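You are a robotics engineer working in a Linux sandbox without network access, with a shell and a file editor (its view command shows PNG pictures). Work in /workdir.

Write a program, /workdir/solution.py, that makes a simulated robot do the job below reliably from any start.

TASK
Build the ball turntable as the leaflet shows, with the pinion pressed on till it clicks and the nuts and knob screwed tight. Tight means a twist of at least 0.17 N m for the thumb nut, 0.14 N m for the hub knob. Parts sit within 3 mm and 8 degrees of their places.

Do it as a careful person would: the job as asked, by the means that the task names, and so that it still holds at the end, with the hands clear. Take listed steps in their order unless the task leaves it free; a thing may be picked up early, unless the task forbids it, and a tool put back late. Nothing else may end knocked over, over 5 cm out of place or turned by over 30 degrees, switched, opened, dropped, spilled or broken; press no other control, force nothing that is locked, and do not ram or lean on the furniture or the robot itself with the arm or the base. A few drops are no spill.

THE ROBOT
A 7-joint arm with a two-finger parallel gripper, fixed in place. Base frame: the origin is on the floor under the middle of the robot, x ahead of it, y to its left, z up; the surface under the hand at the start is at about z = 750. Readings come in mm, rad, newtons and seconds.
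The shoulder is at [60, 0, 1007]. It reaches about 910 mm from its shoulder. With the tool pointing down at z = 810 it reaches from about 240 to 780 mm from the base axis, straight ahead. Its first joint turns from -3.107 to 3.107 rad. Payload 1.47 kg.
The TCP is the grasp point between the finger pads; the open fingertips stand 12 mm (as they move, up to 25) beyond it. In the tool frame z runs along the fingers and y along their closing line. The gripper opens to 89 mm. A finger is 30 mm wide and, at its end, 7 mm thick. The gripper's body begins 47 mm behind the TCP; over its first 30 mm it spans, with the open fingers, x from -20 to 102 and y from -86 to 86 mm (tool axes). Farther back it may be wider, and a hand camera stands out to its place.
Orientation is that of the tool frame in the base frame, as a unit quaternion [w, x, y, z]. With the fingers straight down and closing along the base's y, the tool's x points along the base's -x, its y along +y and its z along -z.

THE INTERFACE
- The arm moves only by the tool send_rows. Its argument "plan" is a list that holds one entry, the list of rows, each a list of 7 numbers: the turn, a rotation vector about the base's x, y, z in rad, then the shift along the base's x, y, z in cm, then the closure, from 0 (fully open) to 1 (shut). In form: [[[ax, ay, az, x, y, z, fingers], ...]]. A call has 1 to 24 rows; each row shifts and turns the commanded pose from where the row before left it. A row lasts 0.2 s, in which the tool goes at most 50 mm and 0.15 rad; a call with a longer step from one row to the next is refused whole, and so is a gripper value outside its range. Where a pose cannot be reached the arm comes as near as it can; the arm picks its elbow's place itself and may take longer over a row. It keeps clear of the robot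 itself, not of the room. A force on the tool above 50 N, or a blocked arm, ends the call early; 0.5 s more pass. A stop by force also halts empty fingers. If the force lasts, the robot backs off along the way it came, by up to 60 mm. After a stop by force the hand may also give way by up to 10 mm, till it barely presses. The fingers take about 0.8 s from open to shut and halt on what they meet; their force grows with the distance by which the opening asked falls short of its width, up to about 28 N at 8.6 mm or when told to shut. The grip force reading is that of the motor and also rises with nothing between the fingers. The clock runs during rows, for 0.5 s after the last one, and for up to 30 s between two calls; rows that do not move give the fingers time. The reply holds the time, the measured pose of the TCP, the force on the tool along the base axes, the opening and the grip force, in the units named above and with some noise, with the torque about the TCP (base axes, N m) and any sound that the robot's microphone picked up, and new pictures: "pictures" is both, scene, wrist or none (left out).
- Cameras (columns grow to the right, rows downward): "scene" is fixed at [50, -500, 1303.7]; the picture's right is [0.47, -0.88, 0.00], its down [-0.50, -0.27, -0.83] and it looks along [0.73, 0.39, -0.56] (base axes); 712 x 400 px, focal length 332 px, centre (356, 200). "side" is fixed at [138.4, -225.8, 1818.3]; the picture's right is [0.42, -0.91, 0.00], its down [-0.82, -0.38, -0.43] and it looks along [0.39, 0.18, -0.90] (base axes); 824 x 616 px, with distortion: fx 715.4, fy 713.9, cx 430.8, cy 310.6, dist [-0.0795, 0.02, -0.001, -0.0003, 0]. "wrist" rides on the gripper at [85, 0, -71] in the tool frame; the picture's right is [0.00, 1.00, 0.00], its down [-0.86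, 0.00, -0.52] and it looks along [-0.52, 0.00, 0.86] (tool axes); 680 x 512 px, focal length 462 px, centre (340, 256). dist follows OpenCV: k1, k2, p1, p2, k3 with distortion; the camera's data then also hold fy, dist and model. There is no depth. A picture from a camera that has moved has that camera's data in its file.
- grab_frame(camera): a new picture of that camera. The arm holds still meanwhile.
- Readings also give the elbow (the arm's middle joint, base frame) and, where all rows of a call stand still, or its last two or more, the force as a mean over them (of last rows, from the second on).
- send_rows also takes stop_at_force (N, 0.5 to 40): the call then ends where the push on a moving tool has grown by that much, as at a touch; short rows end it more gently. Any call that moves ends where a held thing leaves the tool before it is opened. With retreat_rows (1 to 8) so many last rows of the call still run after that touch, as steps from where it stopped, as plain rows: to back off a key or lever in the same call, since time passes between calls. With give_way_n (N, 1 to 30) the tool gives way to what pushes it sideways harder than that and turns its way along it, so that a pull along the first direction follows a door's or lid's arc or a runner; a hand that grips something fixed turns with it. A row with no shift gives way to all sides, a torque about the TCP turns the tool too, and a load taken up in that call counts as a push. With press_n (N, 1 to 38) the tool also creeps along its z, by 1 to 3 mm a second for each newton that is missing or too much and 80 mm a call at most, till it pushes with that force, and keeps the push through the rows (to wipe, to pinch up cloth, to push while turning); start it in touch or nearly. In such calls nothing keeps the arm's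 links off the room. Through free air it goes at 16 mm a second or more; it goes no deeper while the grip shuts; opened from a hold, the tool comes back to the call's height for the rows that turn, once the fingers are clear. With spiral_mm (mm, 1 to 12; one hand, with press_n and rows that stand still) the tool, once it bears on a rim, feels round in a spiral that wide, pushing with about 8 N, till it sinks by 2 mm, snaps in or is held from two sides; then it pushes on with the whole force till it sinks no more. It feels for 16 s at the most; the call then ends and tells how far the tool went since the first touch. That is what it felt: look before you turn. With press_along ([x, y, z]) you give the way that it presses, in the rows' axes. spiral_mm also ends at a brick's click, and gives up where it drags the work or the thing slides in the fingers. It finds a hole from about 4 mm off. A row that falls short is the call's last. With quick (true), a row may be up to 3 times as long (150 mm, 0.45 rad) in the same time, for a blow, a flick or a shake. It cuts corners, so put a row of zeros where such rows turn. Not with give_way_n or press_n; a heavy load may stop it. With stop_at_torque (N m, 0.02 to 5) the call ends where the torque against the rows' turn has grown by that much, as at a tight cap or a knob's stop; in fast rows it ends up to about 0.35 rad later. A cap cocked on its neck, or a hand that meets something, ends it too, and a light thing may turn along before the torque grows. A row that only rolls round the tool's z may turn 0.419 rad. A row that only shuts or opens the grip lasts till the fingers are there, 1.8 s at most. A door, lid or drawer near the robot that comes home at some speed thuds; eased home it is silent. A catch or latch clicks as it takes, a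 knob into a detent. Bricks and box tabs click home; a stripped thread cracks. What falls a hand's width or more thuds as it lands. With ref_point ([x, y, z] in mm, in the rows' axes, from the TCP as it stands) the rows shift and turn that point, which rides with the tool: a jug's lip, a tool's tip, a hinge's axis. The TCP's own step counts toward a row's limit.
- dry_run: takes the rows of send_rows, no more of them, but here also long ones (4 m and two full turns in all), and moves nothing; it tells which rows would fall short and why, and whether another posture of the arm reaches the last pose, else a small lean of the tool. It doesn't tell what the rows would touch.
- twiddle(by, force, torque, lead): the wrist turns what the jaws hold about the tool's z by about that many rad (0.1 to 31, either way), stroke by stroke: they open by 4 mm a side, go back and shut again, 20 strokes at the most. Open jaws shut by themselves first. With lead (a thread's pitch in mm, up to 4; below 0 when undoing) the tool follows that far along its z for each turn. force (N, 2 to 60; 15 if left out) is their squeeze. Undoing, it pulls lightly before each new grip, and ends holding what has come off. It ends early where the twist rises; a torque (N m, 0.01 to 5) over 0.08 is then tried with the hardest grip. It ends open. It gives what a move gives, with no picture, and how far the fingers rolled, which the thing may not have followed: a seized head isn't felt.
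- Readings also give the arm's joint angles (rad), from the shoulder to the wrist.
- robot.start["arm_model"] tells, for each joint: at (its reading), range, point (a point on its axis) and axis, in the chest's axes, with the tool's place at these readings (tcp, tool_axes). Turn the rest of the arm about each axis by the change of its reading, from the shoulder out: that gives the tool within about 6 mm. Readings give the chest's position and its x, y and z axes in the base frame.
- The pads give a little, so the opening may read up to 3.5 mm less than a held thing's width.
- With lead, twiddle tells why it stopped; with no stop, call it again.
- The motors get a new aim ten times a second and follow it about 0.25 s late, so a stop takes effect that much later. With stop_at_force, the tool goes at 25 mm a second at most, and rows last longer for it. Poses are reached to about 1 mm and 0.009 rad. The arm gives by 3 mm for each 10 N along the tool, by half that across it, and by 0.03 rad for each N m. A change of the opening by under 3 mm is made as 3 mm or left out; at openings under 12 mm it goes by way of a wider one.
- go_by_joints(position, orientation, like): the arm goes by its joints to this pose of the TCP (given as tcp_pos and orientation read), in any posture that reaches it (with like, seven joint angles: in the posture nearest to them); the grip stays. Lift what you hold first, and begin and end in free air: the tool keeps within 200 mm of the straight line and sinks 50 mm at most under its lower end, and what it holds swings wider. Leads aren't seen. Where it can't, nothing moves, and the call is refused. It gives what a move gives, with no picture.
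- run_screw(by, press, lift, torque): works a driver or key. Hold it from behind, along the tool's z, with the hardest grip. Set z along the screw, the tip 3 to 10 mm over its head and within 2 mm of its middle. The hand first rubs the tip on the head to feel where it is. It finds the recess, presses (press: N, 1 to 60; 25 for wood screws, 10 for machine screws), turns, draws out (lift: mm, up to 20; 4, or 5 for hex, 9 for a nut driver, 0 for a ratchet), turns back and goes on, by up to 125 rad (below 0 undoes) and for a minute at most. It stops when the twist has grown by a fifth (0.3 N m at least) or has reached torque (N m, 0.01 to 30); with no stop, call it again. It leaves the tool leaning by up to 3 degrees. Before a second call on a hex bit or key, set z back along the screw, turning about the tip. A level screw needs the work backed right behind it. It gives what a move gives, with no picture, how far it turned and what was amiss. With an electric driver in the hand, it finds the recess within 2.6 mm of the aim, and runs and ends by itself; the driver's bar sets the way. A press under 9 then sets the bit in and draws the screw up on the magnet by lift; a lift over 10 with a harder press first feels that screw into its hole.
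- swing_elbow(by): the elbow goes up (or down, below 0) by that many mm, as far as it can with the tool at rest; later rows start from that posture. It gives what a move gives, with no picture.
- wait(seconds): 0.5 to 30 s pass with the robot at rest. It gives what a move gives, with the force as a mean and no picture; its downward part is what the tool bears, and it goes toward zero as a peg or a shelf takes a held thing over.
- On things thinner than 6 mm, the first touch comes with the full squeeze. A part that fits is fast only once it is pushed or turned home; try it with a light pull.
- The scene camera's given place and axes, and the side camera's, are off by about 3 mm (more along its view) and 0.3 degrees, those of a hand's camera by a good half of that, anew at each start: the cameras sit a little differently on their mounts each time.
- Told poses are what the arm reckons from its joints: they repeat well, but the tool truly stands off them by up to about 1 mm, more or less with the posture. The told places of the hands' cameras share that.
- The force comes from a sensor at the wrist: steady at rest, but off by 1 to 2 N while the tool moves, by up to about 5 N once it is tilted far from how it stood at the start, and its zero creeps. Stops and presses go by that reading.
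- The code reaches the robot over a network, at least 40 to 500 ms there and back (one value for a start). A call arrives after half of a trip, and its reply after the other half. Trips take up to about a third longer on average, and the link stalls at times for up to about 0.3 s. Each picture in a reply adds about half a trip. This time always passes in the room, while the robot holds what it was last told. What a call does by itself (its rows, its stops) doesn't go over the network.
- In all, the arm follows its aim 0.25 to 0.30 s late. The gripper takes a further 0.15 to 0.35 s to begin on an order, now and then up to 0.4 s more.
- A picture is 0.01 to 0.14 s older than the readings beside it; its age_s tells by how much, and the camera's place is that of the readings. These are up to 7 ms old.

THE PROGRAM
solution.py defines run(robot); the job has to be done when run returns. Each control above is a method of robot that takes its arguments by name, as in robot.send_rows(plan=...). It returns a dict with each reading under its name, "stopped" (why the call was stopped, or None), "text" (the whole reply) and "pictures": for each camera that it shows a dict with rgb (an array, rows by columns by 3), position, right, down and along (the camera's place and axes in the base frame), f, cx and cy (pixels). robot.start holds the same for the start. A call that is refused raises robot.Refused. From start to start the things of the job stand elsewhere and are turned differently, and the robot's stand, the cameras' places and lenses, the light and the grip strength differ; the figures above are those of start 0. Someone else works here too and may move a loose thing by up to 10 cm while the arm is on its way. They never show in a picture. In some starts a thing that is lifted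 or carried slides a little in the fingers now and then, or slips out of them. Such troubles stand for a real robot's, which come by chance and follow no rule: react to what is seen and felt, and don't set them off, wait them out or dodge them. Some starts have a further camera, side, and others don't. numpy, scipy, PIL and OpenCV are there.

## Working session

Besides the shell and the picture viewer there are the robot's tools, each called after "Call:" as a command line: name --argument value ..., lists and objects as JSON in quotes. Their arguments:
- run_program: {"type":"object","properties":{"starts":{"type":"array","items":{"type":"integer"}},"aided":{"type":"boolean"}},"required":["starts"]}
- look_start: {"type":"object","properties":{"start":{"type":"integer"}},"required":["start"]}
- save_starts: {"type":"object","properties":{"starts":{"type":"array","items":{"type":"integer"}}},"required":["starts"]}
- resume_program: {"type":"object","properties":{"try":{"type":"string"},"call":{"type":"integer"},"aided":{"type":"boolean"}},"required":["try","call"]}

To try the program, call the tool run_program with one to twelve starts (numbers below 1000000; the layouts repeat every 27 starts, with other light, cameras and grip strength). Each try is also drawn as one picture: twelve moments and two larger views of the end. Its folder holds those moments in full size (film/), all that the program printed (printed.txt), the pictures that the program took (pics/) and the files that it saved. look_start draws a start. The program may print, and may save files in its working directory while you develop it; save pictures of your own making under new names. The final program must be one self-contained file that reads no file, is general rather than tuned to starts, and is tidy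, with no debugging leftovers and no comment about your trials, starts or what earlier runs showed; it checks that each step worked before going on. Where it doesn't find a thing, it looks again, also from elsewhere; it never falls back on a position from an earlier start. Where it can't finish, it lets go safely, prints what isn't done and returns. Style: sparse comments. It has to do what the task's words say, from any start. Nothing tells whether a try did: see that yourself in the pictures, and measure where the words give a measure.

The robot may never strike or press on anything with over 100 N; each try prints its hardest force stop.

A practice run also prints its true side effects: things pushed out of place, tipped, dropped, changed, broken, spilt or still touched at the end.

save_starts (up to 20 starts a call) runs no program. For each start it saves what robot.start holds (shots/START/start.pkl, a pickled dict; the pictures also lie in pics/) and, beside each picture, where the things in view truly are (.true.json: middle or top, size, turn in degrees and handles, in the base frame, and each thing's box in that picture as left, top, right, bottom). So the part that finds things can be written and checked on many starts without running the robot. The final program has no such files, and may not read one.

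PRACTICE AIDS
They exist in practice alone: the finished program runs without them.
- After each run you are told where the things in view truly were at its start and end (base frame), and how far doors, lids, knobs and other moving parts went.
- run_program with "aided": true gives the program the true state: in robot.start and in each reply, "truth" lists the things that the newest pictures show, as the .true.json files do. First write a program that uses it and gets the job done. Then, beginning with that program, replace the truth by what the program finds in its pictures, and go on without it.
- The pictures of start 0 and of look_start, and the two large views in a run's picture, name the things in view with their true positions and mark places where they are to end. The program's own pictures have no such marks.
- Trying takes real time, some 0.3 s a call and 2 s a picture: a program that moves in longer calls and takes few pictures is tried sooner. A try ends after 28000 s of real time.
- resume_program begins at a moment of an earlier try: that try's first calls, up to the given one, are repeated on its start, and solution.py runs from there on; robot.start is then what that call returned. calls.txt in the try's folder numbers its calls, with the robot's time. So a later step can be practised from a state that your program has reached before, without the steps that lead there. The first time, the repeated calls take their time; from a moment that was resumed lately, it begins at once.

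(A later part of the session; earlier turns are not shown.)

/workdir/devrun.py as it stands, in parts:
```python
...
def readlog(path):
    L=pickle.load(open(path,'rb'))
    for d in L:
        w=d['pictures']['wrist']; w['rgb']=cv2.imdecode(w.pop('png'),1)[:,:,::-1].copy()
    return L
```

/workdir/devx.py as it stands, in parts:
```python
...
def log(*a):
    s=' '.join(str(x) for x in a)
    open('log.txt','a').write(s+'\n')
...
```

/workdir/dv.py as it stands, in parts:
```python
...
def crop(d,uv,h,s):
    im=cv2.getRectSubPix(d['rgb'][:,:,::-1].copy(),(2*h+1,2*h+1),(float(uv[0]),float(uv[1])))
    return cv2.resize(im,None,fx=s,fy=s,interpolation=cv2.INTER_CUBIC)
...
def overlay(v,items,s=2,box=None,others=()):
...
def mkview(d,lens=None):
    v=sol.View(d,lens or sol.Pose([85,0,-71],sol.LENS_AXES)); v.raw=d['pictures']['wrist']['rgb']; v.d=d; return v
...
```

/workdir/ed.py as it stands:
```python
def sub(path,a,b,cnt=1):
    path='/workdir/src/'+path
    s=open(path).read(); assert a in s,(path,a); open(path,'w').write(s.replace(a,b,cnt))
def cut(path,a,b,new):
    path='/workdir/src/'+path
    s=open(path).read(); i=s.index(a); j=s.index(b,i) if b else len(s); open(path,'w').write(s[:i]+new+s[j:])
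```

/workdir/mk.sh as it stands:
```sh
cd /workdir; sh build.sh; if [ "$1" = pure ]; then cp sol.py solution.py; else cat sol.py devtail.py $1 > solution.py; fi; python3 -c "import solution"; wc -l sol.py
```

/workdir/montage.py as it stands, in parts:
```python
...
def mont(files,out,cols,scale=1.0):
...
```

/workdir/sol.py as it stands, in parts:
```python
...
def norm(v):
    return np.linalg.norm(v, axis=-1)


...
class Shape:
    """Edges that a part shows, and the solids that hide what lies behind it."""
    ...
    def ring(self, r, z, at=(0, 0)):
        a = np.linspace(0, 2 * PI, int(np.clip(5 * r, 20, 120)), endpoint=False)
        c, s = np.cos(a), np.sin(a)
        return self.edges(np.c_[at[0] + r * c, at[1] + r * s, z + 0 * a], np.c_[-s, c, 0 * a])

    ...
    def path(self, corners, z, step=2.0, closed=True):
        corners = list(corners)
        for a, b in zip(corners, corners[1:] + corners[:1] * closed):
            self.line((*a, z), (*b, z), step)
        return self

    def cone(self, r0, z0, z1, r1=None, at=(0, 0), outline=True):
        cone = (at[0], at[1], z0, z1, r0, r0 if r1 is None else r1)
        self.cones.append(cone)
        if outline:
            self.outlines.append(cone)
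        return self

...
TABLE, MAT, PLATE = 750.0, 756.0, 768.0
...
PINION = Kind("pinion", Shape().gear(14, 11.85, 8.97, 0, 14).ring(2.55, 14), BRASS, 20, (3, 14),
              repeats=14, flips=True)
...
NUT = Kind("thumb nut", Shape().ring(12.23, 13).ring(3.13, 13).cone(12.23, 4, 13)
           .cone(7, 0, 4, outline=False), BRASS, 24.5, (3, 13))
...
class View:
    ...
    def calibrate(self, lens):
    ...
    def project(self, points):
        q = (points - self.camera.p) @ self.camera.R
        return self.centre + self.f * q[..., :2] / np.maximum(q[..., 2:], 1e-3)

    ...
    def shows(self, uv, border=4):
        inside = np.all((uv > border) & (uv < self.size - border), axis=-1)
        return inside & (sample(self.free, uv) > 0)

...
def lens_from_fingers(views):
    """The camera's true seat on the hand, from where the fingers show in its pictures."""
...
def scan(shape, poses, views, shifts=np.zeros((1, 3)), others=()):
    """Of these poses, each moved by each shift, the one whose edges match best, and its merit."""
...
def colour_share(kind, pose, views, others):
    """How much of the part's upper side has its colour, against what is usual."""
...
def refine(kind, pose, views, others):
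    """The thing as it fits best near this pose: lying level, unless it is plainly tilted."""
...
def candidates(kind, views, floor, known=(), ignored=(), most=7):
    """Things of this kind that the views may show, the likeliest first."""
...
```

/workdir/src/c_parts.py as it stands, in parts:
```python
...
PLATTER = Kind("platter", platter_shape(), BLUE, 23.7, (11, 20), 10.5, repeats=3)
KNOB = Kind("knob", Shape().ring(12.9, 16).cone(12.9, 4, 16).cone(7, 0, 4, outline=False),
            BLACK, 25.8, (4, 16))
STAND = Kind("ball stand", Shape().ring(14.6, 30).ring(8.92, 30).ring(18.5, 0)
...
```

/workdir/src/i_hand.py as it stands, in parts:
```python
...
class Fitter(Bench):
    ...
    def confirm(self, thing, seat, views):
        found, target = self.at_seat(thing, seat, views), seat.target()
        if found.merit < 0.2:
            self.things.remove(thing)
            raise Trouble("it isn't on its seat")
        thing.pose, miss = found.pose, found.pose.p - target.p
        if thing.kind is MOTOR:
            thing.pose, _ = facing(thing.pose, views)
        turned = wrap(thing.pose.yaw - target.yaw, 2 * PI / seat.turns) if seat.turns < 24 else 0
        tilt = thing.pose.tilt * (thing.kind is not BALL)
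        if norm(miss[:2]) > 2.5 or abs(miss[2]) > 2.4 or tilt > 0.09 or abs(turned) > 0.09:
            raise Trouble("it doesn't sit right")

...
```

```bash
cd /workdir && cut -c1-260 runs/014_start1/log.txt | sed -n '190,420p' | grep -v '^  #[0-9]*  [0-9]*  \(pic\)\? t=' | head -150
```

```text
    at_seat spacer tube [ 0.  -0.1  0.1] [ 538.5 -113.9  768.1] t[-0.  -0.2] y-75.2 m 0.61
DONE spacer tube t=260 cpu=40
== spacer tube
    meas spacer tube [686.2 180.5 755.4] t[ 0.6 -1.3] y0.0 m 0.82
    plan [690.9 183.4 814. ] t[ 0.6 -1.3] y-150.0 INV 29.8
    meas spacer tube [686.3 180.5 756.4] t[ 0.6 -1.4] y-0.5 m 0.68
    plan [690.9 183.3 815. ] t[ 0.6 -1.4] y-150.5 INV 29.8
  #112  4 stop_at=6  t=275 [690.7 184.5 814.3] F [0.3 0.1 0.3] gap 29.2  
    hold [-7.   0.1 57.8] sup 0.86 n 59 world [686.4 180.9 781.6] t[ 0.4 -1.3] y-0.4
    hold [-7.1  0.2 57.8] sup 0.92 n 60 world [ 621.8 -112.8  833.3] t[-0.2  0.2] y-29.7
    follow base [ 581.  -113.8  768.2] t[-0.1 -0. ] y0.1 sup 0.85 n 246
    lined up, miss [ 0.3 -0.1 58.3] drop 0 tool [ 629.9 -113.9  826. ] t[ 0.4 -0.2] y180.0 INV
  #119  4 stop_at=4  t=288 [ 630.1 -113.8  873.8] F [ 0.4 -0.1 -0.1] gap 11.2  
  #120  10 stop_at=7  t=291 [ 629.7 -113.8  826. ] F [-1.7  0.3  3.6] gap 11.2  
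    hold [-7.   0.2 57.8] sup 0.60 n 60 world [ 622.7 -113.9  768.2] t[-0.2  0.1] y-29.7
    height 0.0
    at_seat spacer tube [-1.   0.2 -0.1] [ 622.  -113.6  768.1] t[ 0.  -0.1] y-29.7 m 0.69
DONE spacer tube t=300 cpu=49
== bridge
    meas bridge [538.2  54.8 765.3] t[-0. -0.] y-0.0 m 0.76
    plan [512.2  54.8 789.7] t[-0. -0.] y180.0 INV 41.8
    meas bridge [538.2  54.9 765.4] t[-0.  0.] y0.0 m 0.75
    plan [512.2  54.9 789.8] t[-0.  0.] y-180.0 INV 41.8
  #128  4 stop_at=6  t=308 [512.4  56.5 789.1] F [ 0.7 -0.6  0. ] gap 41.8  
    hold [25.5 -0.2 24.8] sup 1.00 n 129 world [538.2  56.3 789.4] t[-0.2 -0.3] y0.2
    hold [25.6 -0.2 24.7] sup 0.98 n 129 world [ 581.4 -112.1  833.7] t[-0. -0.] y-0.2
    follow base [ 580.5 -113.7  768.2] t[-0.1  0. ] y0.1 sup 0.71 n 126
    lined up, miss [ 0.   0.3 11.5] drop 1 tool [ 555.2 -113.8  839.1] t[0.  0.4] y179.7 INV
  #138  4 stop_at=4  t=322 [ 555.5 -113.   841. ] F [ 0.9 -0.2  0. ] gap 24.1  
    hold [25.6 -0.2 24.8] sup 0.89 n 129 world [ 580.9 -113.1  816.2] t[-0. -0.] y-0.3
    height 2.0
    at_seat bridge [0.1 0.3 0.2] [ 580.6 -113.4  814.4] t[-0. -0.] y-0.4 m 0.45
DONE bridge t=330 cpu=50
== thumb nut
    meas thumb nut [682.3 -69.7 757.1] t[-0. -0.] y-0.0 m 0.73
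    plan [682.3 -69.7 787.9] t[-0. -0.] y90.0 INV 42.5
    meas thumb nut [682.3 -69.7 756.4] t[-0. -0.] y-0.1 m 0.68
    plan [682.3 -69.7 787.2] t[-0. -0.] y89.9 INV 42.5
  #146  4 stop_at=6  t=342 [682.7 -68.  786.7] F [ 0.4 -0.2  0.5] gap 42.1  
    hold [ 2.4  0.  30.1] sup 0.83 n 66 world [682.7 -70.2 781.7] t[0.2 0. ] y-0.2
    hold [ 2.5  0.  30. ] sup 0.88 n 65 world [ 539.1 -111.5  834.6] t[-0.5  0.3] y149.9
    follow base [ 580.3 -113.6  767.9] t[-0.1 -0. ] y0.0 sup 0.78 n 130
    lined up, miss [-0.2  0.1  8.5] drop 0 tool [ 537.  -115.9  848.9] t[ 0.2 -0.2] y-119.9 INV
  #156  10 stop_at=4  t=358 [ 536.8 -116.2  854.6] F [0.7 0.  0.3] gap 24.8 STOP row 4: force 
    hold [ 2.7 -0.  30.1] sup 0.97 n 66 world [ 538.4 -113.8  824.5] t[-0.4 -0. ] y149.9
    height 5.6
  #158 twiddle  by=6 lead=1.0 force=20 torque=0.25  t=379 [ 538.6 -113.3  853.6] F [ 0.7  0.  -0.3] gap 38.2  fingers rolled=6.004
    at_seat thumb nut [-0.2 -0.3  4.9] [ 538.2 -113.9  823.8] t[ 0. -0.] y149.9 m 0.54
  #160 twiddle  by=31 lead=1.0 force=20 torque=0.25  t=442 [ 537.8 -113.7  850.9] F [ 0.5 -0.2 -0.7] gap 38.2  fingers rolled=16.755
    at_seat thumb nut [-0.6  0.1  2.4] [ 537.8 -113.6  821.3] t[0. 0.] y149.9 m 0.65
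  #162 twiddle  by=31 lead=1.0 force=20 torque=0.25  t=502 [ 538.7 -113.7  850.3] F [ 0.2  0.  -0.2] gap 37.4 STOP the twist at the wrist rose to the torque asked for fingers rolled=10.472
    at_seat thumb nut [-0.2 -0.2 -0.1] [ 538.1 -113.8  818.8] t[-0.  0.] y149.8 m 0.69
DONE thumb nut t=507 cpu=54
== thumb nut
    meas thumb nut [ 682.2 -125.2  757.2] t[-0. -0.] y-0.0 m 0.75
    plan [ 682.2 -125.2  790.4] t[-0. -0.] y-45.0 INV 42.5
    meas thumb nut [ 682.3 -125.1  756.4] t[-0.  -0.1] y-0.1 m 0.72
    plan [ 682.3 -125.   789.6] t[-0.  -0.1] y-45.1 INV 42.5
  #169  4 stop_at=6  t=522 [ 682.9 -125.7  789.8] F [ 0.3 -0.2  0.2] gap 42.8  
    hold [ 0.8  0.  33.3] sup 0.90 n 67 world [ 681.9 -125.1  781.2] t[-0.4 -0.4] y-0.0
    hold [ 0.8 -0.  33.3] sup 0.86 n 65 world [ 623.1 -114.1  835. ] t[-0.6  0. ] y-74.8
    follow base [ 580.6 -113.5  768.2] t[-0.1 -0. ] y0.0 sup 0.77 n 166
    lined up, miss [0.3 0.3 9.1] drop 0 tool [ 622.1 -114.4  852.5] t[ 0.4 -0.2] y-120.0 INV
  #179  10 stop_at=4  t=538 [ 621.7 -114.   858. ] F [ 0.3 -0.5  0.2] gap 24.1 STOP row 7: force 
    hold [ 0.7 -0.  33.1] sup 0.91 n 65 world [ 622.2 -113.2  824.9] t[-0.5  0.1] y-75.3
    height 5.6
  #181 twiddle  by=6 lead=1.0 force=20 torque=0.25  t=558 [ 621.9 -113.8  857.2] F [ 0.  -0.1  0.4] gap 37.1  fingers rolled=6.004
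    at_seat thumb nut [-0.6 -0.4  4.7] [ 622.  -113.9  824. ] t[ 0. -0.] y-75.3 m 0.63
  #183 twiddle  by=31 lead=1.0 force=20 torque=0.25  t=624 [ 621.9 -112.9  854.6] F [ 0.6 -0.2  0.1] gap 37.4  fingers rolled=17.279
    at_seat thumb nut [-0.6  0.2  2. ] [ 622.1 -113.3  821.2] t[-0.  0.] y-75.3 m 0.60
  #185 twiddle  by=31 lead=1.0 force=20 torque=0.25  t=682 [ 622.7 -113.3  853.4] F [0.2 0.2 0. ] gap 36.4 STOP the twist at the wrist rose to the torque asked for fingers rolled=9.46
    at_seat thumb nut [-0.6  0.   0.2] [ 622.  -113.5  819.4] t[0. 0.] y-75.3 m 0.75
DONE thumb nut t=687 cpu=60
== platter
    meas platter [ 640.3 -312.   756.2] t[ 0.  -0.1] y1.1 m 0.50
    plan [ 640.2 -312.   792.6] t[ 0.  -0.1] y136.1 INV 41.7
    meas platter [ 640.3 -311.8  756.3] t[-0.1 -0.1] y-0.1 m 0.48
    plan [ 640.2 -311.8  792.7] t[-0.1 -0.1] y134.9 INV 41.7
  #191  3 stop_at=6  t=696 [ 639.7 -311.7  792.7] F [ 0.6 -0.4 -0.2] gap 41.8  
    hold [ 0.3 -0.  36.6] sup 0.52 n 354 world [ 640.3 -311.8  781.6] t[0.  0.1] y-0.7
    hold [ 0.   0.  36.7] sup 0.57 n 354 world [ 579.9 -159.7  877. ] t[-0.  -0.1] y120.1
    follow base [ 580.3 -113.7  768.1] t[-0.1 -0. ] y0.0 sup 0.97 n 31
    lined up, miss [-0.3 -0.  28.4] drop 0 tool [ 580.6 -160.1  877. ] t[ 0.1 -0. ] y-104.9 INV
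  #196  4 stop_at=4  t=707 [ 580.1 -160.1  896.1] F [ 0.5 -1.  -1.2] gap 24.1  
  #197  4 stop_at=7  t=708 [ 579.8 -160.1  877.1] F [ 0.8 -0.7  0.3] gap 24.1  
    hold [-0.1 -0.  36.7] sup 0.62 n 353 world [ 579.9 -160.1  840.4] t[ 0.  -0.2] y120.3
    height 0.2
    at_seat platter [-0.4 -0.2 -0.2] [ 580.2 -160.2  840. ] t[-0.1 -0.1] y120.2 m 0.49
DONE platter t=716 cpu=63
== knob
    meas knob [ 682.2 -185.7  757.3] t[0. 0.] y0.0 m 0.47
    plan [ 675.2 -185.7  789.1] t[0. 0.] y-180.0 INV 43.8
    meas knob [ 682.1 -185.1  757.1] t[0. 0.] y0.1 m 0.41
    plan [ 675.1 -185.1  788.9] t[0. 0.] y-179.9 INV 43.8
  #205  4 stop_at=6  t=730 [ 673.5 -184.3  789.1] F [ 0.  -0.2 -0.4] gap 43.9  
    hold [ 8.2  0.  32.3] sup 0.64 n 47 world [ 682.3 -184.1  782.2] t[-0.   0.1] y-0.3
    hold [ 8.2  0.1 32.3] sup 0.81 n 47 world [ 579.2 -159.9  877.2] t[-0.2 -0.1] y59.8
    follow platter [ 580.4 -160.1  840. ] t[-0.1 -0.1] y119.9 sup 0.71 n 339
    lined up, miss [-0.1 -0.1 10.2] drop 0 tool [ 576.2 -167.2  892.4] t[-0.1  0. ] y-120.1 INV
  #214  11 stop_at=4  t=744 [ 575.8 -167.8  898.6] F [-0.1 -0.7  0.7] gap 25.9 STOP row 5: force 
    hold [ 8.2  0.  32.4] sup 0.91 n 47 world [ 579.9 -160.9  866.2] t[-0.2 -0. ] y59.7
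    height 6.2
  #216 twiddle  by=6 lead=1.25 force=20 torque=0.25  t=765 [ 580.2 -160.   897.9] F [ 0.  -0.3 -0.5] gap 38.9  fingers rolled=6.004
    at_seat knob [-0.2  0.3  6. ] [ 580.2 -159.8  866. ] t[-1.   0.1] y59.8 m 0.50
  #218 twiddle  by=31 lead=1.25 force=20 torque=0.25  t=830 [ 580.3 -160.2  896.2] F [ 0.5 -0.3 -0.5] gap 38.9  fingers rolled=17.453
    at_seat knob [ 0.1 -0.1  3.4] [ 580.5 -160.3  863.4] t[0.2 0.1] y59.8 m 0.42
  #220 twiddle  by=31 lead=1.25 force=20 torque=0.25  t=880 [ 580.5 -160.3  894.2] F [ 0.6  0.1 -0.6] gap 39.2 STOP the twist at the wrist rose to the torque asked for fingers rolled=8.168
    at_seat knob [-0.1  0.   1.5] [ 580.3 -160.1  861.5] t[-1.1  0.2] y60.0 m 0.56
DONE knob t=885 cpu=70
== ball stand
    meas ball stand [ 627.4 -431.9  758.5] t[-0. -0.] y0.1 m 0.59
    plan [ 627.4 -426.9  797. ] t[-11.5  -0.1] y90.1 INV 51
    meas ball stand [ 627.4 -432.1  757. ] t[ 0.1 -0.1] y0.0 m 0.58
    plan [ 627.3 -427.2  795.5] t[-11.4  -0.1] y90.0 INV 51
  #226  5 stop_at=6  t=896 [ 627.1 -426.8  795.1] F [ 0.5  0.2 -1.3] gap 50.8  
    hold [-3.2  0.  39.4] sup 0.54 n 148 world [ 627.3 -431.3  781.8] t[-0.1 -0.2] y0.1
    hold [-3.6 -0.  39.8] sup 0.64 n 148 world [ 557.4 -119.7  859.4] t[-0.1 -0. ] y59.8
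    follow platter [ 580.1 -159.9  840.1] t[-0.2 -0.2] y120.2 sup 0.71 n 191
    lined up, miss [0.  0.1 6.6] drop 0 tool [ 552.9 -117.8  885.5] t[ -5.7 -10. ] y150.1 INV
  #233  3 stop_at=4  t=909 [ 553.4 -117.8  884.8] F [0.3 0.8 0.4] gap 32.4  
    hold [-3.7 -0.  40.1] sup 0.66 n 150 world [ 557.1 -120.1  844.8] t[-0.3 -0.4] y59.8
    height -1.0
    at_seat ball stand [ 1.  -0.8  0.4] [ 557.8 -120.7  846.2] t[0.1 0. ] y59.9 m 0.69
```

```bash
cd /workdir && grep -n 'TROUBLE\|LIST\|DONE\|at_seat\|heard\|twiddle' runs/014_start4/log.txt | cut -c1-900
```

```text
10:LIST earing [617 315 766] t0 m0.82; bridge [587 255 767] t0 m0.78; ball [515 -32 777] t0 m0.76; mb nut [730  75 763] t0 m0.74; ball [ 538 -261  775] t0 m0.74; mb nut [730 130 763] t0 m0.74; ball [ 446 -120  769] t0 m0.71;  stand [ 676 -232  771] t0 m0.68;  stand [ 608 -232  771] t0 m0.68;  stand [ 745 -232  770] t0 m0.66; knob [731  15 764] t0 m0.62; pinion [530 407 760] t0 m0.57; motor [500 335 772] t10 m0.56; latter [ 673 -108  765] t0 m0.56; r tube [734 381 777] t0 m0.50; r tube [733 334 779] t0 m0.47; e gear [595 402 764] t0 m0.41; g gear [717 233 774] t0 m0.39
11:DONE base t=19 cpu=20
40:    at_seat bearing [0.2 0.8 1.1] [629.9  40.7 797. ] t[-0. -0.] y-29.7 m 0.71
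41:DONE bearing t=70 cpu=26
73:    at_seat motor [0.3 0.5 0.9] [630.  121.7 768.7] t[0. 0.] y0.6 m 0.69
75:DONE motor t=108 cpu=27
102:    at_seat double gear [0.4 1.1 0.4] [630.   87.6 795.8] t[-0. -0.] y-29.7 m 0.53
103:DONE double gear t=137 cpu=29
135:    at_seat pinion [-0.8 -0.7  0.1] [629.2 120.9 793.7] t[-0.  0.] y49.1 m 0.59
139:  #80  12 press_n=22  t=185 [630.8 121.7 830.6] F [-8.4 -1.7 20.3] gap 0.0  heard=snap
141:DONE pinion t=187 cpu=33
168:    at_seat big gear [0.4 0.8 1. ] [630.1  40.9 804. ] t[-0.1  0.1] y-29.5 m 0.61
169:DONE big gear t=219 cpu=36
196:    at_seat spacer tube [ 0.6 -0.3  1.5] [588.4  86.6 769.2] t[-0.  -0.1] y-59.8 m 0.64
197:DONE spacer tube t=258 cpu=47
227:    at_seat spacer tube [-0.1  0.7  2.1] [671.6  86.8 769.7] t[0.  0.1] y104.9 m 0.56
228:DONE spacer tube t=307 cpu=63
260:    at_seat bridge [-0.6  0.7 -0.1] [629.3  87.3 814.1] t[-0. -0.] y0.5 m 0.50
261:DONE bridge t=354 cpu=65
268:TROUBLE in measure it isn't where it was seen
274:LIST mb nut [708  55 763] t0 m0.77; ball [515 -32 777] t0 m0.75; ball [ 538 -261  776] t0 m0.74; mb nut [730 130 763] t0 m0.73; ball [ 445 -120  770] t0 m0.70;  stand [ 608 -232  772] t0 m0.68;  stand [ 676 -232  771] t0 m0.68;  stand [ 744 -232  771] t0 m0.66; knob [731  15 763] t0 m0.61; latter [ 673 -108  765] t0 m0.55
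296:  #167 twiddle  by=6 lead=1.0 force=20 torque=0.25  t=426 [588.   86.8 853.4] F [-0.2  0.1  0.2] gap 38.0  fingers rolled=6.004
298:    at_seat thumb nut [ 0.3 -0.2  4.6] [588.   86.7 823.6] t[-0. -0.] y60.3 m 0.57
299:  #169 twiddle  by=31 lead=1.0 force=20 torque=0.25  t=491 [588.8  86.7 850.1] F [-0.3  0.   0. ] gap 38.0  fingers rolled=17.104
301:    at_seat thumb nut [0.2 0.4 1.8] [587.8  87.3 820.8] t[-0.  0.] y60.2 m 0.59
302:  #171 twiddle  by=31 lead=1.0 force=20 torque=0.25  t=560 [587.7  86.7 848.5] F [-0.2 -0.1 -0.1] gap 37.6 STOP the twist at the wrist rose to the torque asked for fingers rolled=9.879
306:    at_seat thumb nut [ 0.6 -0.2  0.8] [588.2  86.7 819.8] t[-0.  0.] y60.2 m 0.71
307:DONE thumb nut t=565 cpu=74
331:  #187 twiddle  by=6 lead=1.0 force=20 torque=0.25  t=614 [671.6  86.6 853.6] F [-0.2 -0.1 -0.1] gap 38.0  fingers rolled=6.004
333:    at_seat thumb nut [-0.3  0.2  4.3] [671.8  86.6 823.6] t[-0. -0.] y150.1 m 0.64
334:  #189 twiddle  by=31 lead=1.0 force=20 torque=0.25  t=679 [670.9  86.8 850.5] F [-0.2 -0.1 -0.3] gap 38.0  fingers rolled=16.755
336:    at_seat thumb nut [-0.7  0.3  1.7] [671.4  86.8 821. ] t[-0.  0.] y150.1 m 0.66
337:  #191 twiddle  by=31 lead=1.0 force=20 torque=0.25  t=736 [672.1  86.7 847.9] F [-0.3  0.  -0.2] gap 37.6 STOP the twist at the wrist rose to the torque asked for fingers rolled=10.489
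341:    at_seat thumb nut [-0.4  0.6  0.5] [671.7  87.1 819.8] t[-0.6  0.7] y150.1 m 0.64
342:DONE thumb nut t=742 cpu=80
369:    at_seat platter [-0.3  0.7 -0. ] [629.9  40.7 840.3] t[-0.1 -0. ] y119.8 m 0.49
370:DONE platter t=771 cpu=83
392:  #220 twiddle  by=6 lead=1.25 force=20 torque=0.25  t=817 [630.2  40.5 897.2] F [-0.5  0.3 -0.1] gap 38.8  fingers rolled=6.004
394:    at_seat knob [0.3 0.2 5.3] [630.   40.5 865.3] t[-0.  0.] y60.3 m 0.51
395:  #222 twiddle  by=31 lead=1.25 force=20 torque=0.25  t=882 [630.4  40.6 895.2] F [-0.2  0.2 -0.1] gap 38.8  fingers rolled=17.104
397:    at_seat knob [0.4 0.1 3.1] [630.1  40.4 863.1] t[-0.3  0.5] y60.3 m 0.47
398:  #224 twiddle  by=31 lead=1.25 force=20 torque=0.25  t=930 [630.3  40.6 893.7] F [ 0.1  0.2 -0.1] gap 39.2 STOP the twist at the wrist rose to the torque asked for fingers rolled=8.186
402:    at_seat knob [0.3 0.1 1.7] [630.   40.4 861.7] t[-0.  0.] y60.3 m 0.58
403:DONE knob t=936 cpu=90
430:    at_seat ball stand [0.1 0.2 0.8] [607.   80.5 846.8] t[-0.2  0.1] y105.2 m 0.69
431:DONE ball stand t=967 cpu=93
456:    at_seat ball stand [0.1 1.5 1.5] [606.9   1.4 847.1] t[-0.1  0.1] y44.7 m 0.69
457:DONE ball stand t=996 cpu=95
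482:    at_seat ball stand [0.3 0.4 0.9] [676.5  40.9 846.6] t[0.2 0.2] y-15.6 m 0.70
483:DONE ball stand t=1024 cpu=99
509:    at_seat ball [ 0.1  0.  -0.6] [606.6  80.5 874.2] t[-0.  0.] y-134.9 m 0.77
510:DONE ball t=1061 cpu=102
536:    at_seat ball [ 0.2  0.2 -0.7] [606.7   1.2 874.3] t[-0.  0.] y59.7 m 0.78
537:DONE ball t=1094 cpu=104
561:    at_seat ball [0.4 0.4 0. ] [676.7  40.5 874.7] t[-0.  0.] y-15.3 m 0.79
562:DONE ball t=1123 cpu=107
```

```bash
cd /workdir && cat devx.py | head -60; cat devrun.py | head -40; cat montage.py; python3 - <<'E'
from devrun import readlog
l=readlog('runs/007_start21/log.pkl')
print(len(l))
for d in l: print(d.get('n'),d['tcp_pos'],d['finger_gap'])
E
```

```text
"""dev helpers: logging wrappers round the real classes"""
import sys,pickle,json,time,traceback,os
sys.path.insert(0,'/workdir')
import sol
from sol import *
import dv
np.set_printoptions(suppress=True,linewidth=200,precision=2)
LOG=[]
def log(*a):
    s=' '.join(str(x) for x in a)
    open('log.txt','a').write(s+'\n')
def P(po): return f'{po.p} r{np.degrees(rotvec(leaning(po.R[:,2]*np.sign(po.R[2,2]))))[:2]} yaw {np.degrees(po.yaw if po.R[2,2]>0 else Pose(R=po.R@DOWN).yaw):.1f}'
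class Rec:
    def __init__(s,robot):
        s.r=robot; s.start=robot.start; s.Refused=robot.Refused; s.n=0; s.log=[]; s.tag=None
    def __getattr__(s,name):
        f=getattr(s.r,name)
        def g(**k):
            s.n+=1
            rep=f(**k); s.last=rep
            o={a:b for a,b in k.items() if a not in('plan','position','orientation','like')}
            extra=[l for l in rep['text'].split('\n') if l.split(':')[0] not in ('time','tcp_pos','orientation','ft_force','moment','finger_gap','grasp_force','joint angles','elbow','chest position','chest axes',"joints allow a turn about the tool's z of") and 'picture' not in l and not l.startswith('stopped in') and l.strip()]
            log(f"  #{s.n} {name}",len(k['plan'][0]) if 'plan' in k else '',o or '',f"t={rep['time']:.0f}",np.array(rep['tcp_pos']),'F',np.array(rep['ft_force']),'M',np.array(rep['moment']),'gap',rep['finger_gap'],'g',rep['grasp_force'],'STOP '+str(rep['stopped']).replace('the commanded pose','cp')[:150] if rep['stopped'] else '',' | '.join(extra)[:400])
            if rep.get('pictures') and 'wrist' in rep['pictures']:
                d={a:b for a,b in rep.items() if a!='pictures'}
                w=dict(rep['pictures']['wrist']); w['png']=cv2.imencode('.png',w.pop('rgb')[:,:,::-1])[1]
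                d['pictures']={'wrist':w}; d['tag']=s.tag; d['n']=s.n
                s.log.append(d)
            return rep
        return g
    def save(s): pickle.dump(s.log,open('log.pkl','wb'))
KINDS={k.name:k for k in (BASE,BEARING,MOTOR,DOUBLE_GEAR,PINION,BIG_GEAR,TUBE,BRIDGE,NUT,PLATTER,KNOB,STAND,BALL)}
KN={'pancake stepper':MOTOR,'double gear':DOUBLE_GEAR,'ball bearing':BEARING,'big gear':BIG_GEAR,'spacer tube':TUBE,'bridge plate':BRIDGE,'round platter':PLATTER,'ball stand':STAND,'practice ball':BALL,'thumb nut':NUT}
def dump(b,name):
    pk=lambda t:(t.kind.name,t.pose.p,t.pose.R,t.placed)
    pickle.dump(dict(lens=(b.lens.p,b.lens.R),base=pk(b.base),things=[pk(t) for t in b.things],held=b.things.index(b.held) if b.held else None,hold=(b.hold.p,b.hold.R) if b.held else None,aim=(b.arm.aim.p,b.arm.aim.R),closure=b.arm.closure,n=b.robot.n),open(f'state_{b.robot.n:03d}.pkl','wb'))
    log('== state',b.robot.n,name)
def restore(b,path):
    d=pickle.load(open(path,'rb'))
    def un(x):
        t=Thing(KINDS[x[0]],Pose(x[1],x[2])); t.placed=x[3]; return t
    b.lens=Pose(*d['lens']); b.base=un(d['base']); b.things=[un(x) for x in d['things']]
    if d['held'] is not None: b.held=b.things[d['held']]; b.hold=Pose(*d['hold'])
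    b.arm.aim=Pose(*d['aim']); b.arm.closure=d['closure']; b.robot.n=d['n']
COUNT=[0]
def snap(b,view,items,tag,others=()):
    COUNT[0]+=1
    im=dv.overlay(view,items,2,40,others)
    cv2.imwrite(f'ov_{b.robot.n:03d}_{COUNT[0]:03d}_{tag}.jpg',im)
class DevBench(Bench):
    def refit_base(s,view):
        f=super().refit_base(view); log('    base',P(f.pose),f'sup {f.support:.2f} n {f.count}'); return f
    def measure(s,thing,views,radius):
        f=super().measure(thing,views,radius); log('    meas',thing.kind.name,P(f.pose),f'sup {f.support:.2f} n {f.count}')
        snap(s,views[-1],[(thing.kind.shape,f.pose)],'m'); return f
    def measure_hold(s,view):
        f=super().measure_hold(view); log('    hold',P(f.pose),f'sup {f.support:.2f} n {f.count}','world',P(view.tool@f.pose))
        snap(s,view,[(s.held.kind.shape,view.tool@f.pose)],'h'); return f
def truth(rep,kind):
    for t in rep.get('truth') or []:
import pickle, cv2, numpy as np
class Rec:
    """Wraps the robot, keeps every reply with a wrist picture (without the pixels)."""
    def __init__(s,robot):
        s.r=robot; s.start=robot.start; s.Refused=robot.Refused; s.log=[]; s.tag=None; s.n=0
    def __getattr__(s,name):
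        f=getattr(s.r,name)
        def g(**k):
            rep=f(**k); s.n+=1
            if rep.get('pictures') and 'wrist' in rep['pictures']:
                d={a:b for a,b in rep.items() if a!='pictures'}
                w=dict(rep['pictures']['wrist']); w['png']=cv2.imencode('.png',w.pop('rgb')[:,:,::-1])[1]
                d['pictures']={'wrist':w}; d['tag']=s.tag; d['n']=s.n
                s.log.append(d)
            return rep
        return g
    def save(s):
        pickle.dump(s.log,open('log.pkl','wb'))
def readlog(path):
    L=pickle.load(open(path,'rb'))
    for d in L:
        w=d['pictures']['wrist']; w['rgb']=cv2.imdecode(w.pop('png'),1)[:,:,::-1].copy()
    return L
import cv2,sys,numpy as np,os
def mont(files,out,cols,scale=1.0):
    ims=[]
    for f in files:
        im=cv2.imread(f) if isinstance(f,str) else f
        if im is None: continue
        im=cv2.resize(im,None,fx=scale,fy=scale,interpolation=cv2.INTER_AREA if scale<1 else cv2.INTER_CUBIC)
        if isinstance(f,str): cv2.putText(im,f[-32:],(5,15),0,0.45,(0,0,255),1)
        ims.append(im)
    h=max(i.shape[0] for i in ims);w=max(i.shape[1] for i in ims)
    rows=(len(ims)+cols-1)//cols
    M=np.zeros((rows*h,cols*w,3),np.uint8)
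    for k,i in enumerate(ims):
        M[(k//cols)*h:(k//cols)*h+i.shape[0],(k%cols)*w:(k%cols)*w+i.shape[1]]=i
    cv2.imwrite(out,M)
if __name__=='__main__':
    mont(sys.argv[4:],sys.argv[1],int(sys.argv[2]),float(sys.argv[3]))
25
2 [528.2, 318.5, 1070.4] 88.7
3 [527.9, 163.3, 1074.1] 88.7
4 [528.2, 9.0, 1082.2] 88.7
5 [526.9, -142.2, 1091.0] 88.7
6 [526.5, -277.3, 1100.4] 88.7
7 [630.1, 75.7, 960.3] 88.7
8 [630.3, 76.1, 899.7] 88.7
9 [630.8, 46.3, 899.8] 88.7
10 [610.7, 76.5, 900.0] 88.7
11 [630.3, 105.4, 889.6] 88.7
12 [630.4, 116.0, 890.1] 88.7
13 [634.8, 396.3, 818.9] 88.7
14 [492.0, 331.5, 841.0] 88.7
15 [618.2, 315.2, 815.8] 88.7
16 [587.3, 255.7, 815.0] 88.7
17 [704.9, 240.5, 838.3] 88.7
18 [532.4, 153.2, 849.9] 88.7
19 [516.5, -46.4, 849.9] 88.7
20 [689.6, -111.2, 849.7] 88.7
21 [573.2, -211.8, 831.2] 88.7
22 [677.3, -230.9, 830.8] 88.7
23 [329.5, 0.9, 879.0] 88.7
24 [329.7, 0.8, 879.2] 39.6
25 [329.7, 0.8, 879.2] 23.6
26 [329.7, 0.8, 879.2] 11.5
```

```bash
cd /workdir && cat > t_pin.py <<'E'
import sys; sys.path.insert(0,'/workdir')
from sol import *
import dv
from devrun import readlog
from montage import mont
np.set_printoptions(suppress=True,linewidth=200,precision=2)
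l=readlog('runs/007_start21/log.pkl')
vs=[dv.mkview(d) for d in l]; lens=lens_from_fingers(vs[:5])
for v in vs: v.calibrate(lens)
C=candidates(NUT,vs[:5],lambda p:MAT)
for c in C[:4]: print('nut',c.middle,c.merit,np.degrees(c.pose.tilt))
C2=candidates(PINION,vs[:5],lambda p:MAT)
for c in C2[:4]: print('pin',c.middle,c.merit,np.degrees(c.pose.tilt))
p=C[2].middle
ims=[]
for i,v in enumerate(vs):
    uv=v.project(p[None])
    if v.shows(uv)[0]:
        s=v.f/norm(v.eye-p); ims.append(cv2.resize(dv.crop({'rgb':v.raw},uv[0],int(28*s),1),(300,300),interpolation=cv2.INTER_CUBIC)); print(i,s)
mont(ims,'pics/x.png',4)
E
python3 t_pin.py
```

```text
nut [730.89 115.63 762.41] 0.7376125636677815 0.006022118244006927
nut [737.83  58.65 762.29] 0.7361289732748156 0.0022519907697278675
nut [838.21 -66.95 774.23] 0.38488674984382754 15.740890921663123
nut [514.63 435.54 753.43] 0.38459896890970635 0.002611253961135565
pin [737.07  58.66 763.27] 0.19431561861943877 0.006968612743636437
pin [730.21 115.39 763.34] 0.18972359559743832 0.00654130061216087
pin [515.12 432.6  768.34] 0.165325257882411 24.28919564619819
pin [637.75  33.49 765.18] 0.0377197252657396 0.0022511398101578515
2 0.8690385839537296
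3 0.8942735577202233
5 1.1490713972817448
```

View /workdir/pics/x.png

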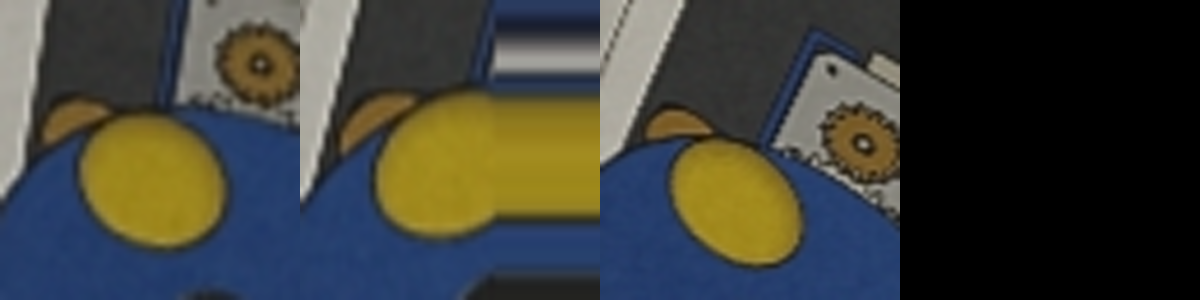

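```bash
cd /workdir && cat >> t_pin.py <<'E'
p=C2[2].middle; ims=[]
for i,v in enumerate(vs):
    uv=v.project(p[None])
    if v.shows(uv)[0]:
        s=v.f/norm(v.eye-p); ims.append(cv2.resize(dv.crop({'rgb':v.raw},uv[0],int(28*s),1),(300,300),interpolation=cv2.INTER_CUBIC)); print(i,s,v.hsv[int(uv[0,1])+int(5*s),int(uv[0,0])])
        t=refine(PINION,C2[2].pose,[v],[]); print(t.merit,t.middle,np.degrees(t.pose.tilt),colour_share(PINION,t.pose,[v],[]),scan(PINION.shape,[t.pose],[v])[1])
        ims.append(cv2.resize(dv.overlay(v,[(PINION.shape,t.pose)],4,12),(300,300)))
mont(ims,'pics/x.png',4)
E
python3 t_pin.py | tail -8
```

```text
pin [637.75  33.49 765.18] 0.0377197252657396 0.0022511398101578515
2 0.8690385839537296
3 0.8942735577202233
5 1.1490713972817448
0 1.0879707534297074 [45.02  0.67  0.31]
0.19371191623247938 [514.78 432.82 767.71] 29.838355710336696 0.8333333333333333 0.2939451593747704
1 0.9718002805298549 [36.8   0.74  0.33]
0.15640802386931335 [514.52 431.65 768.11] 24.289380468463545 0.9957627118644067 0.15774198818334592
```

View /workdir/pics/x.png

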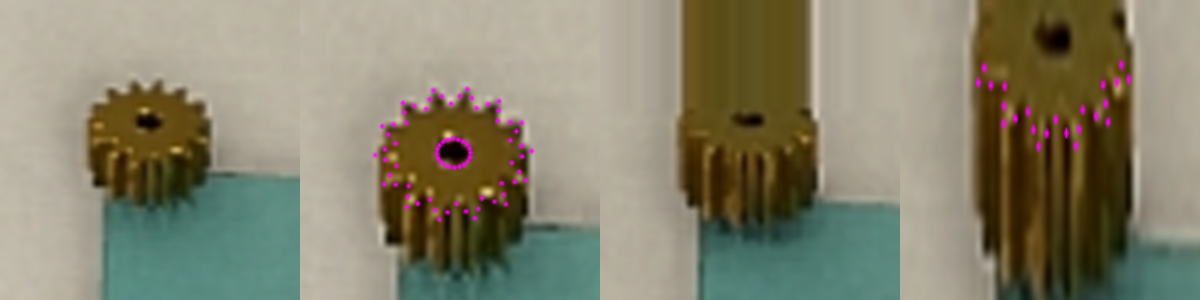

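```bash
cd /workdir && python3 - <<'E'
from ed import *
sub('c_parts.py','Shape().ring(12.9, 16).cone(12.9, 4, 16)','Shape().ring(12.9, 17.2).cone(12.9, 4, 17.2)')
sub('c_parts.py','BLACK, 25.8, (4, 16))','BLACK, 25.8, (5, 17))')
sub('i_hand.py','abs(miss[2]) > 2.4','abs(miss[2]) > 2.9')
E
sh mk.sh
```

```text
1411 sol.py
```

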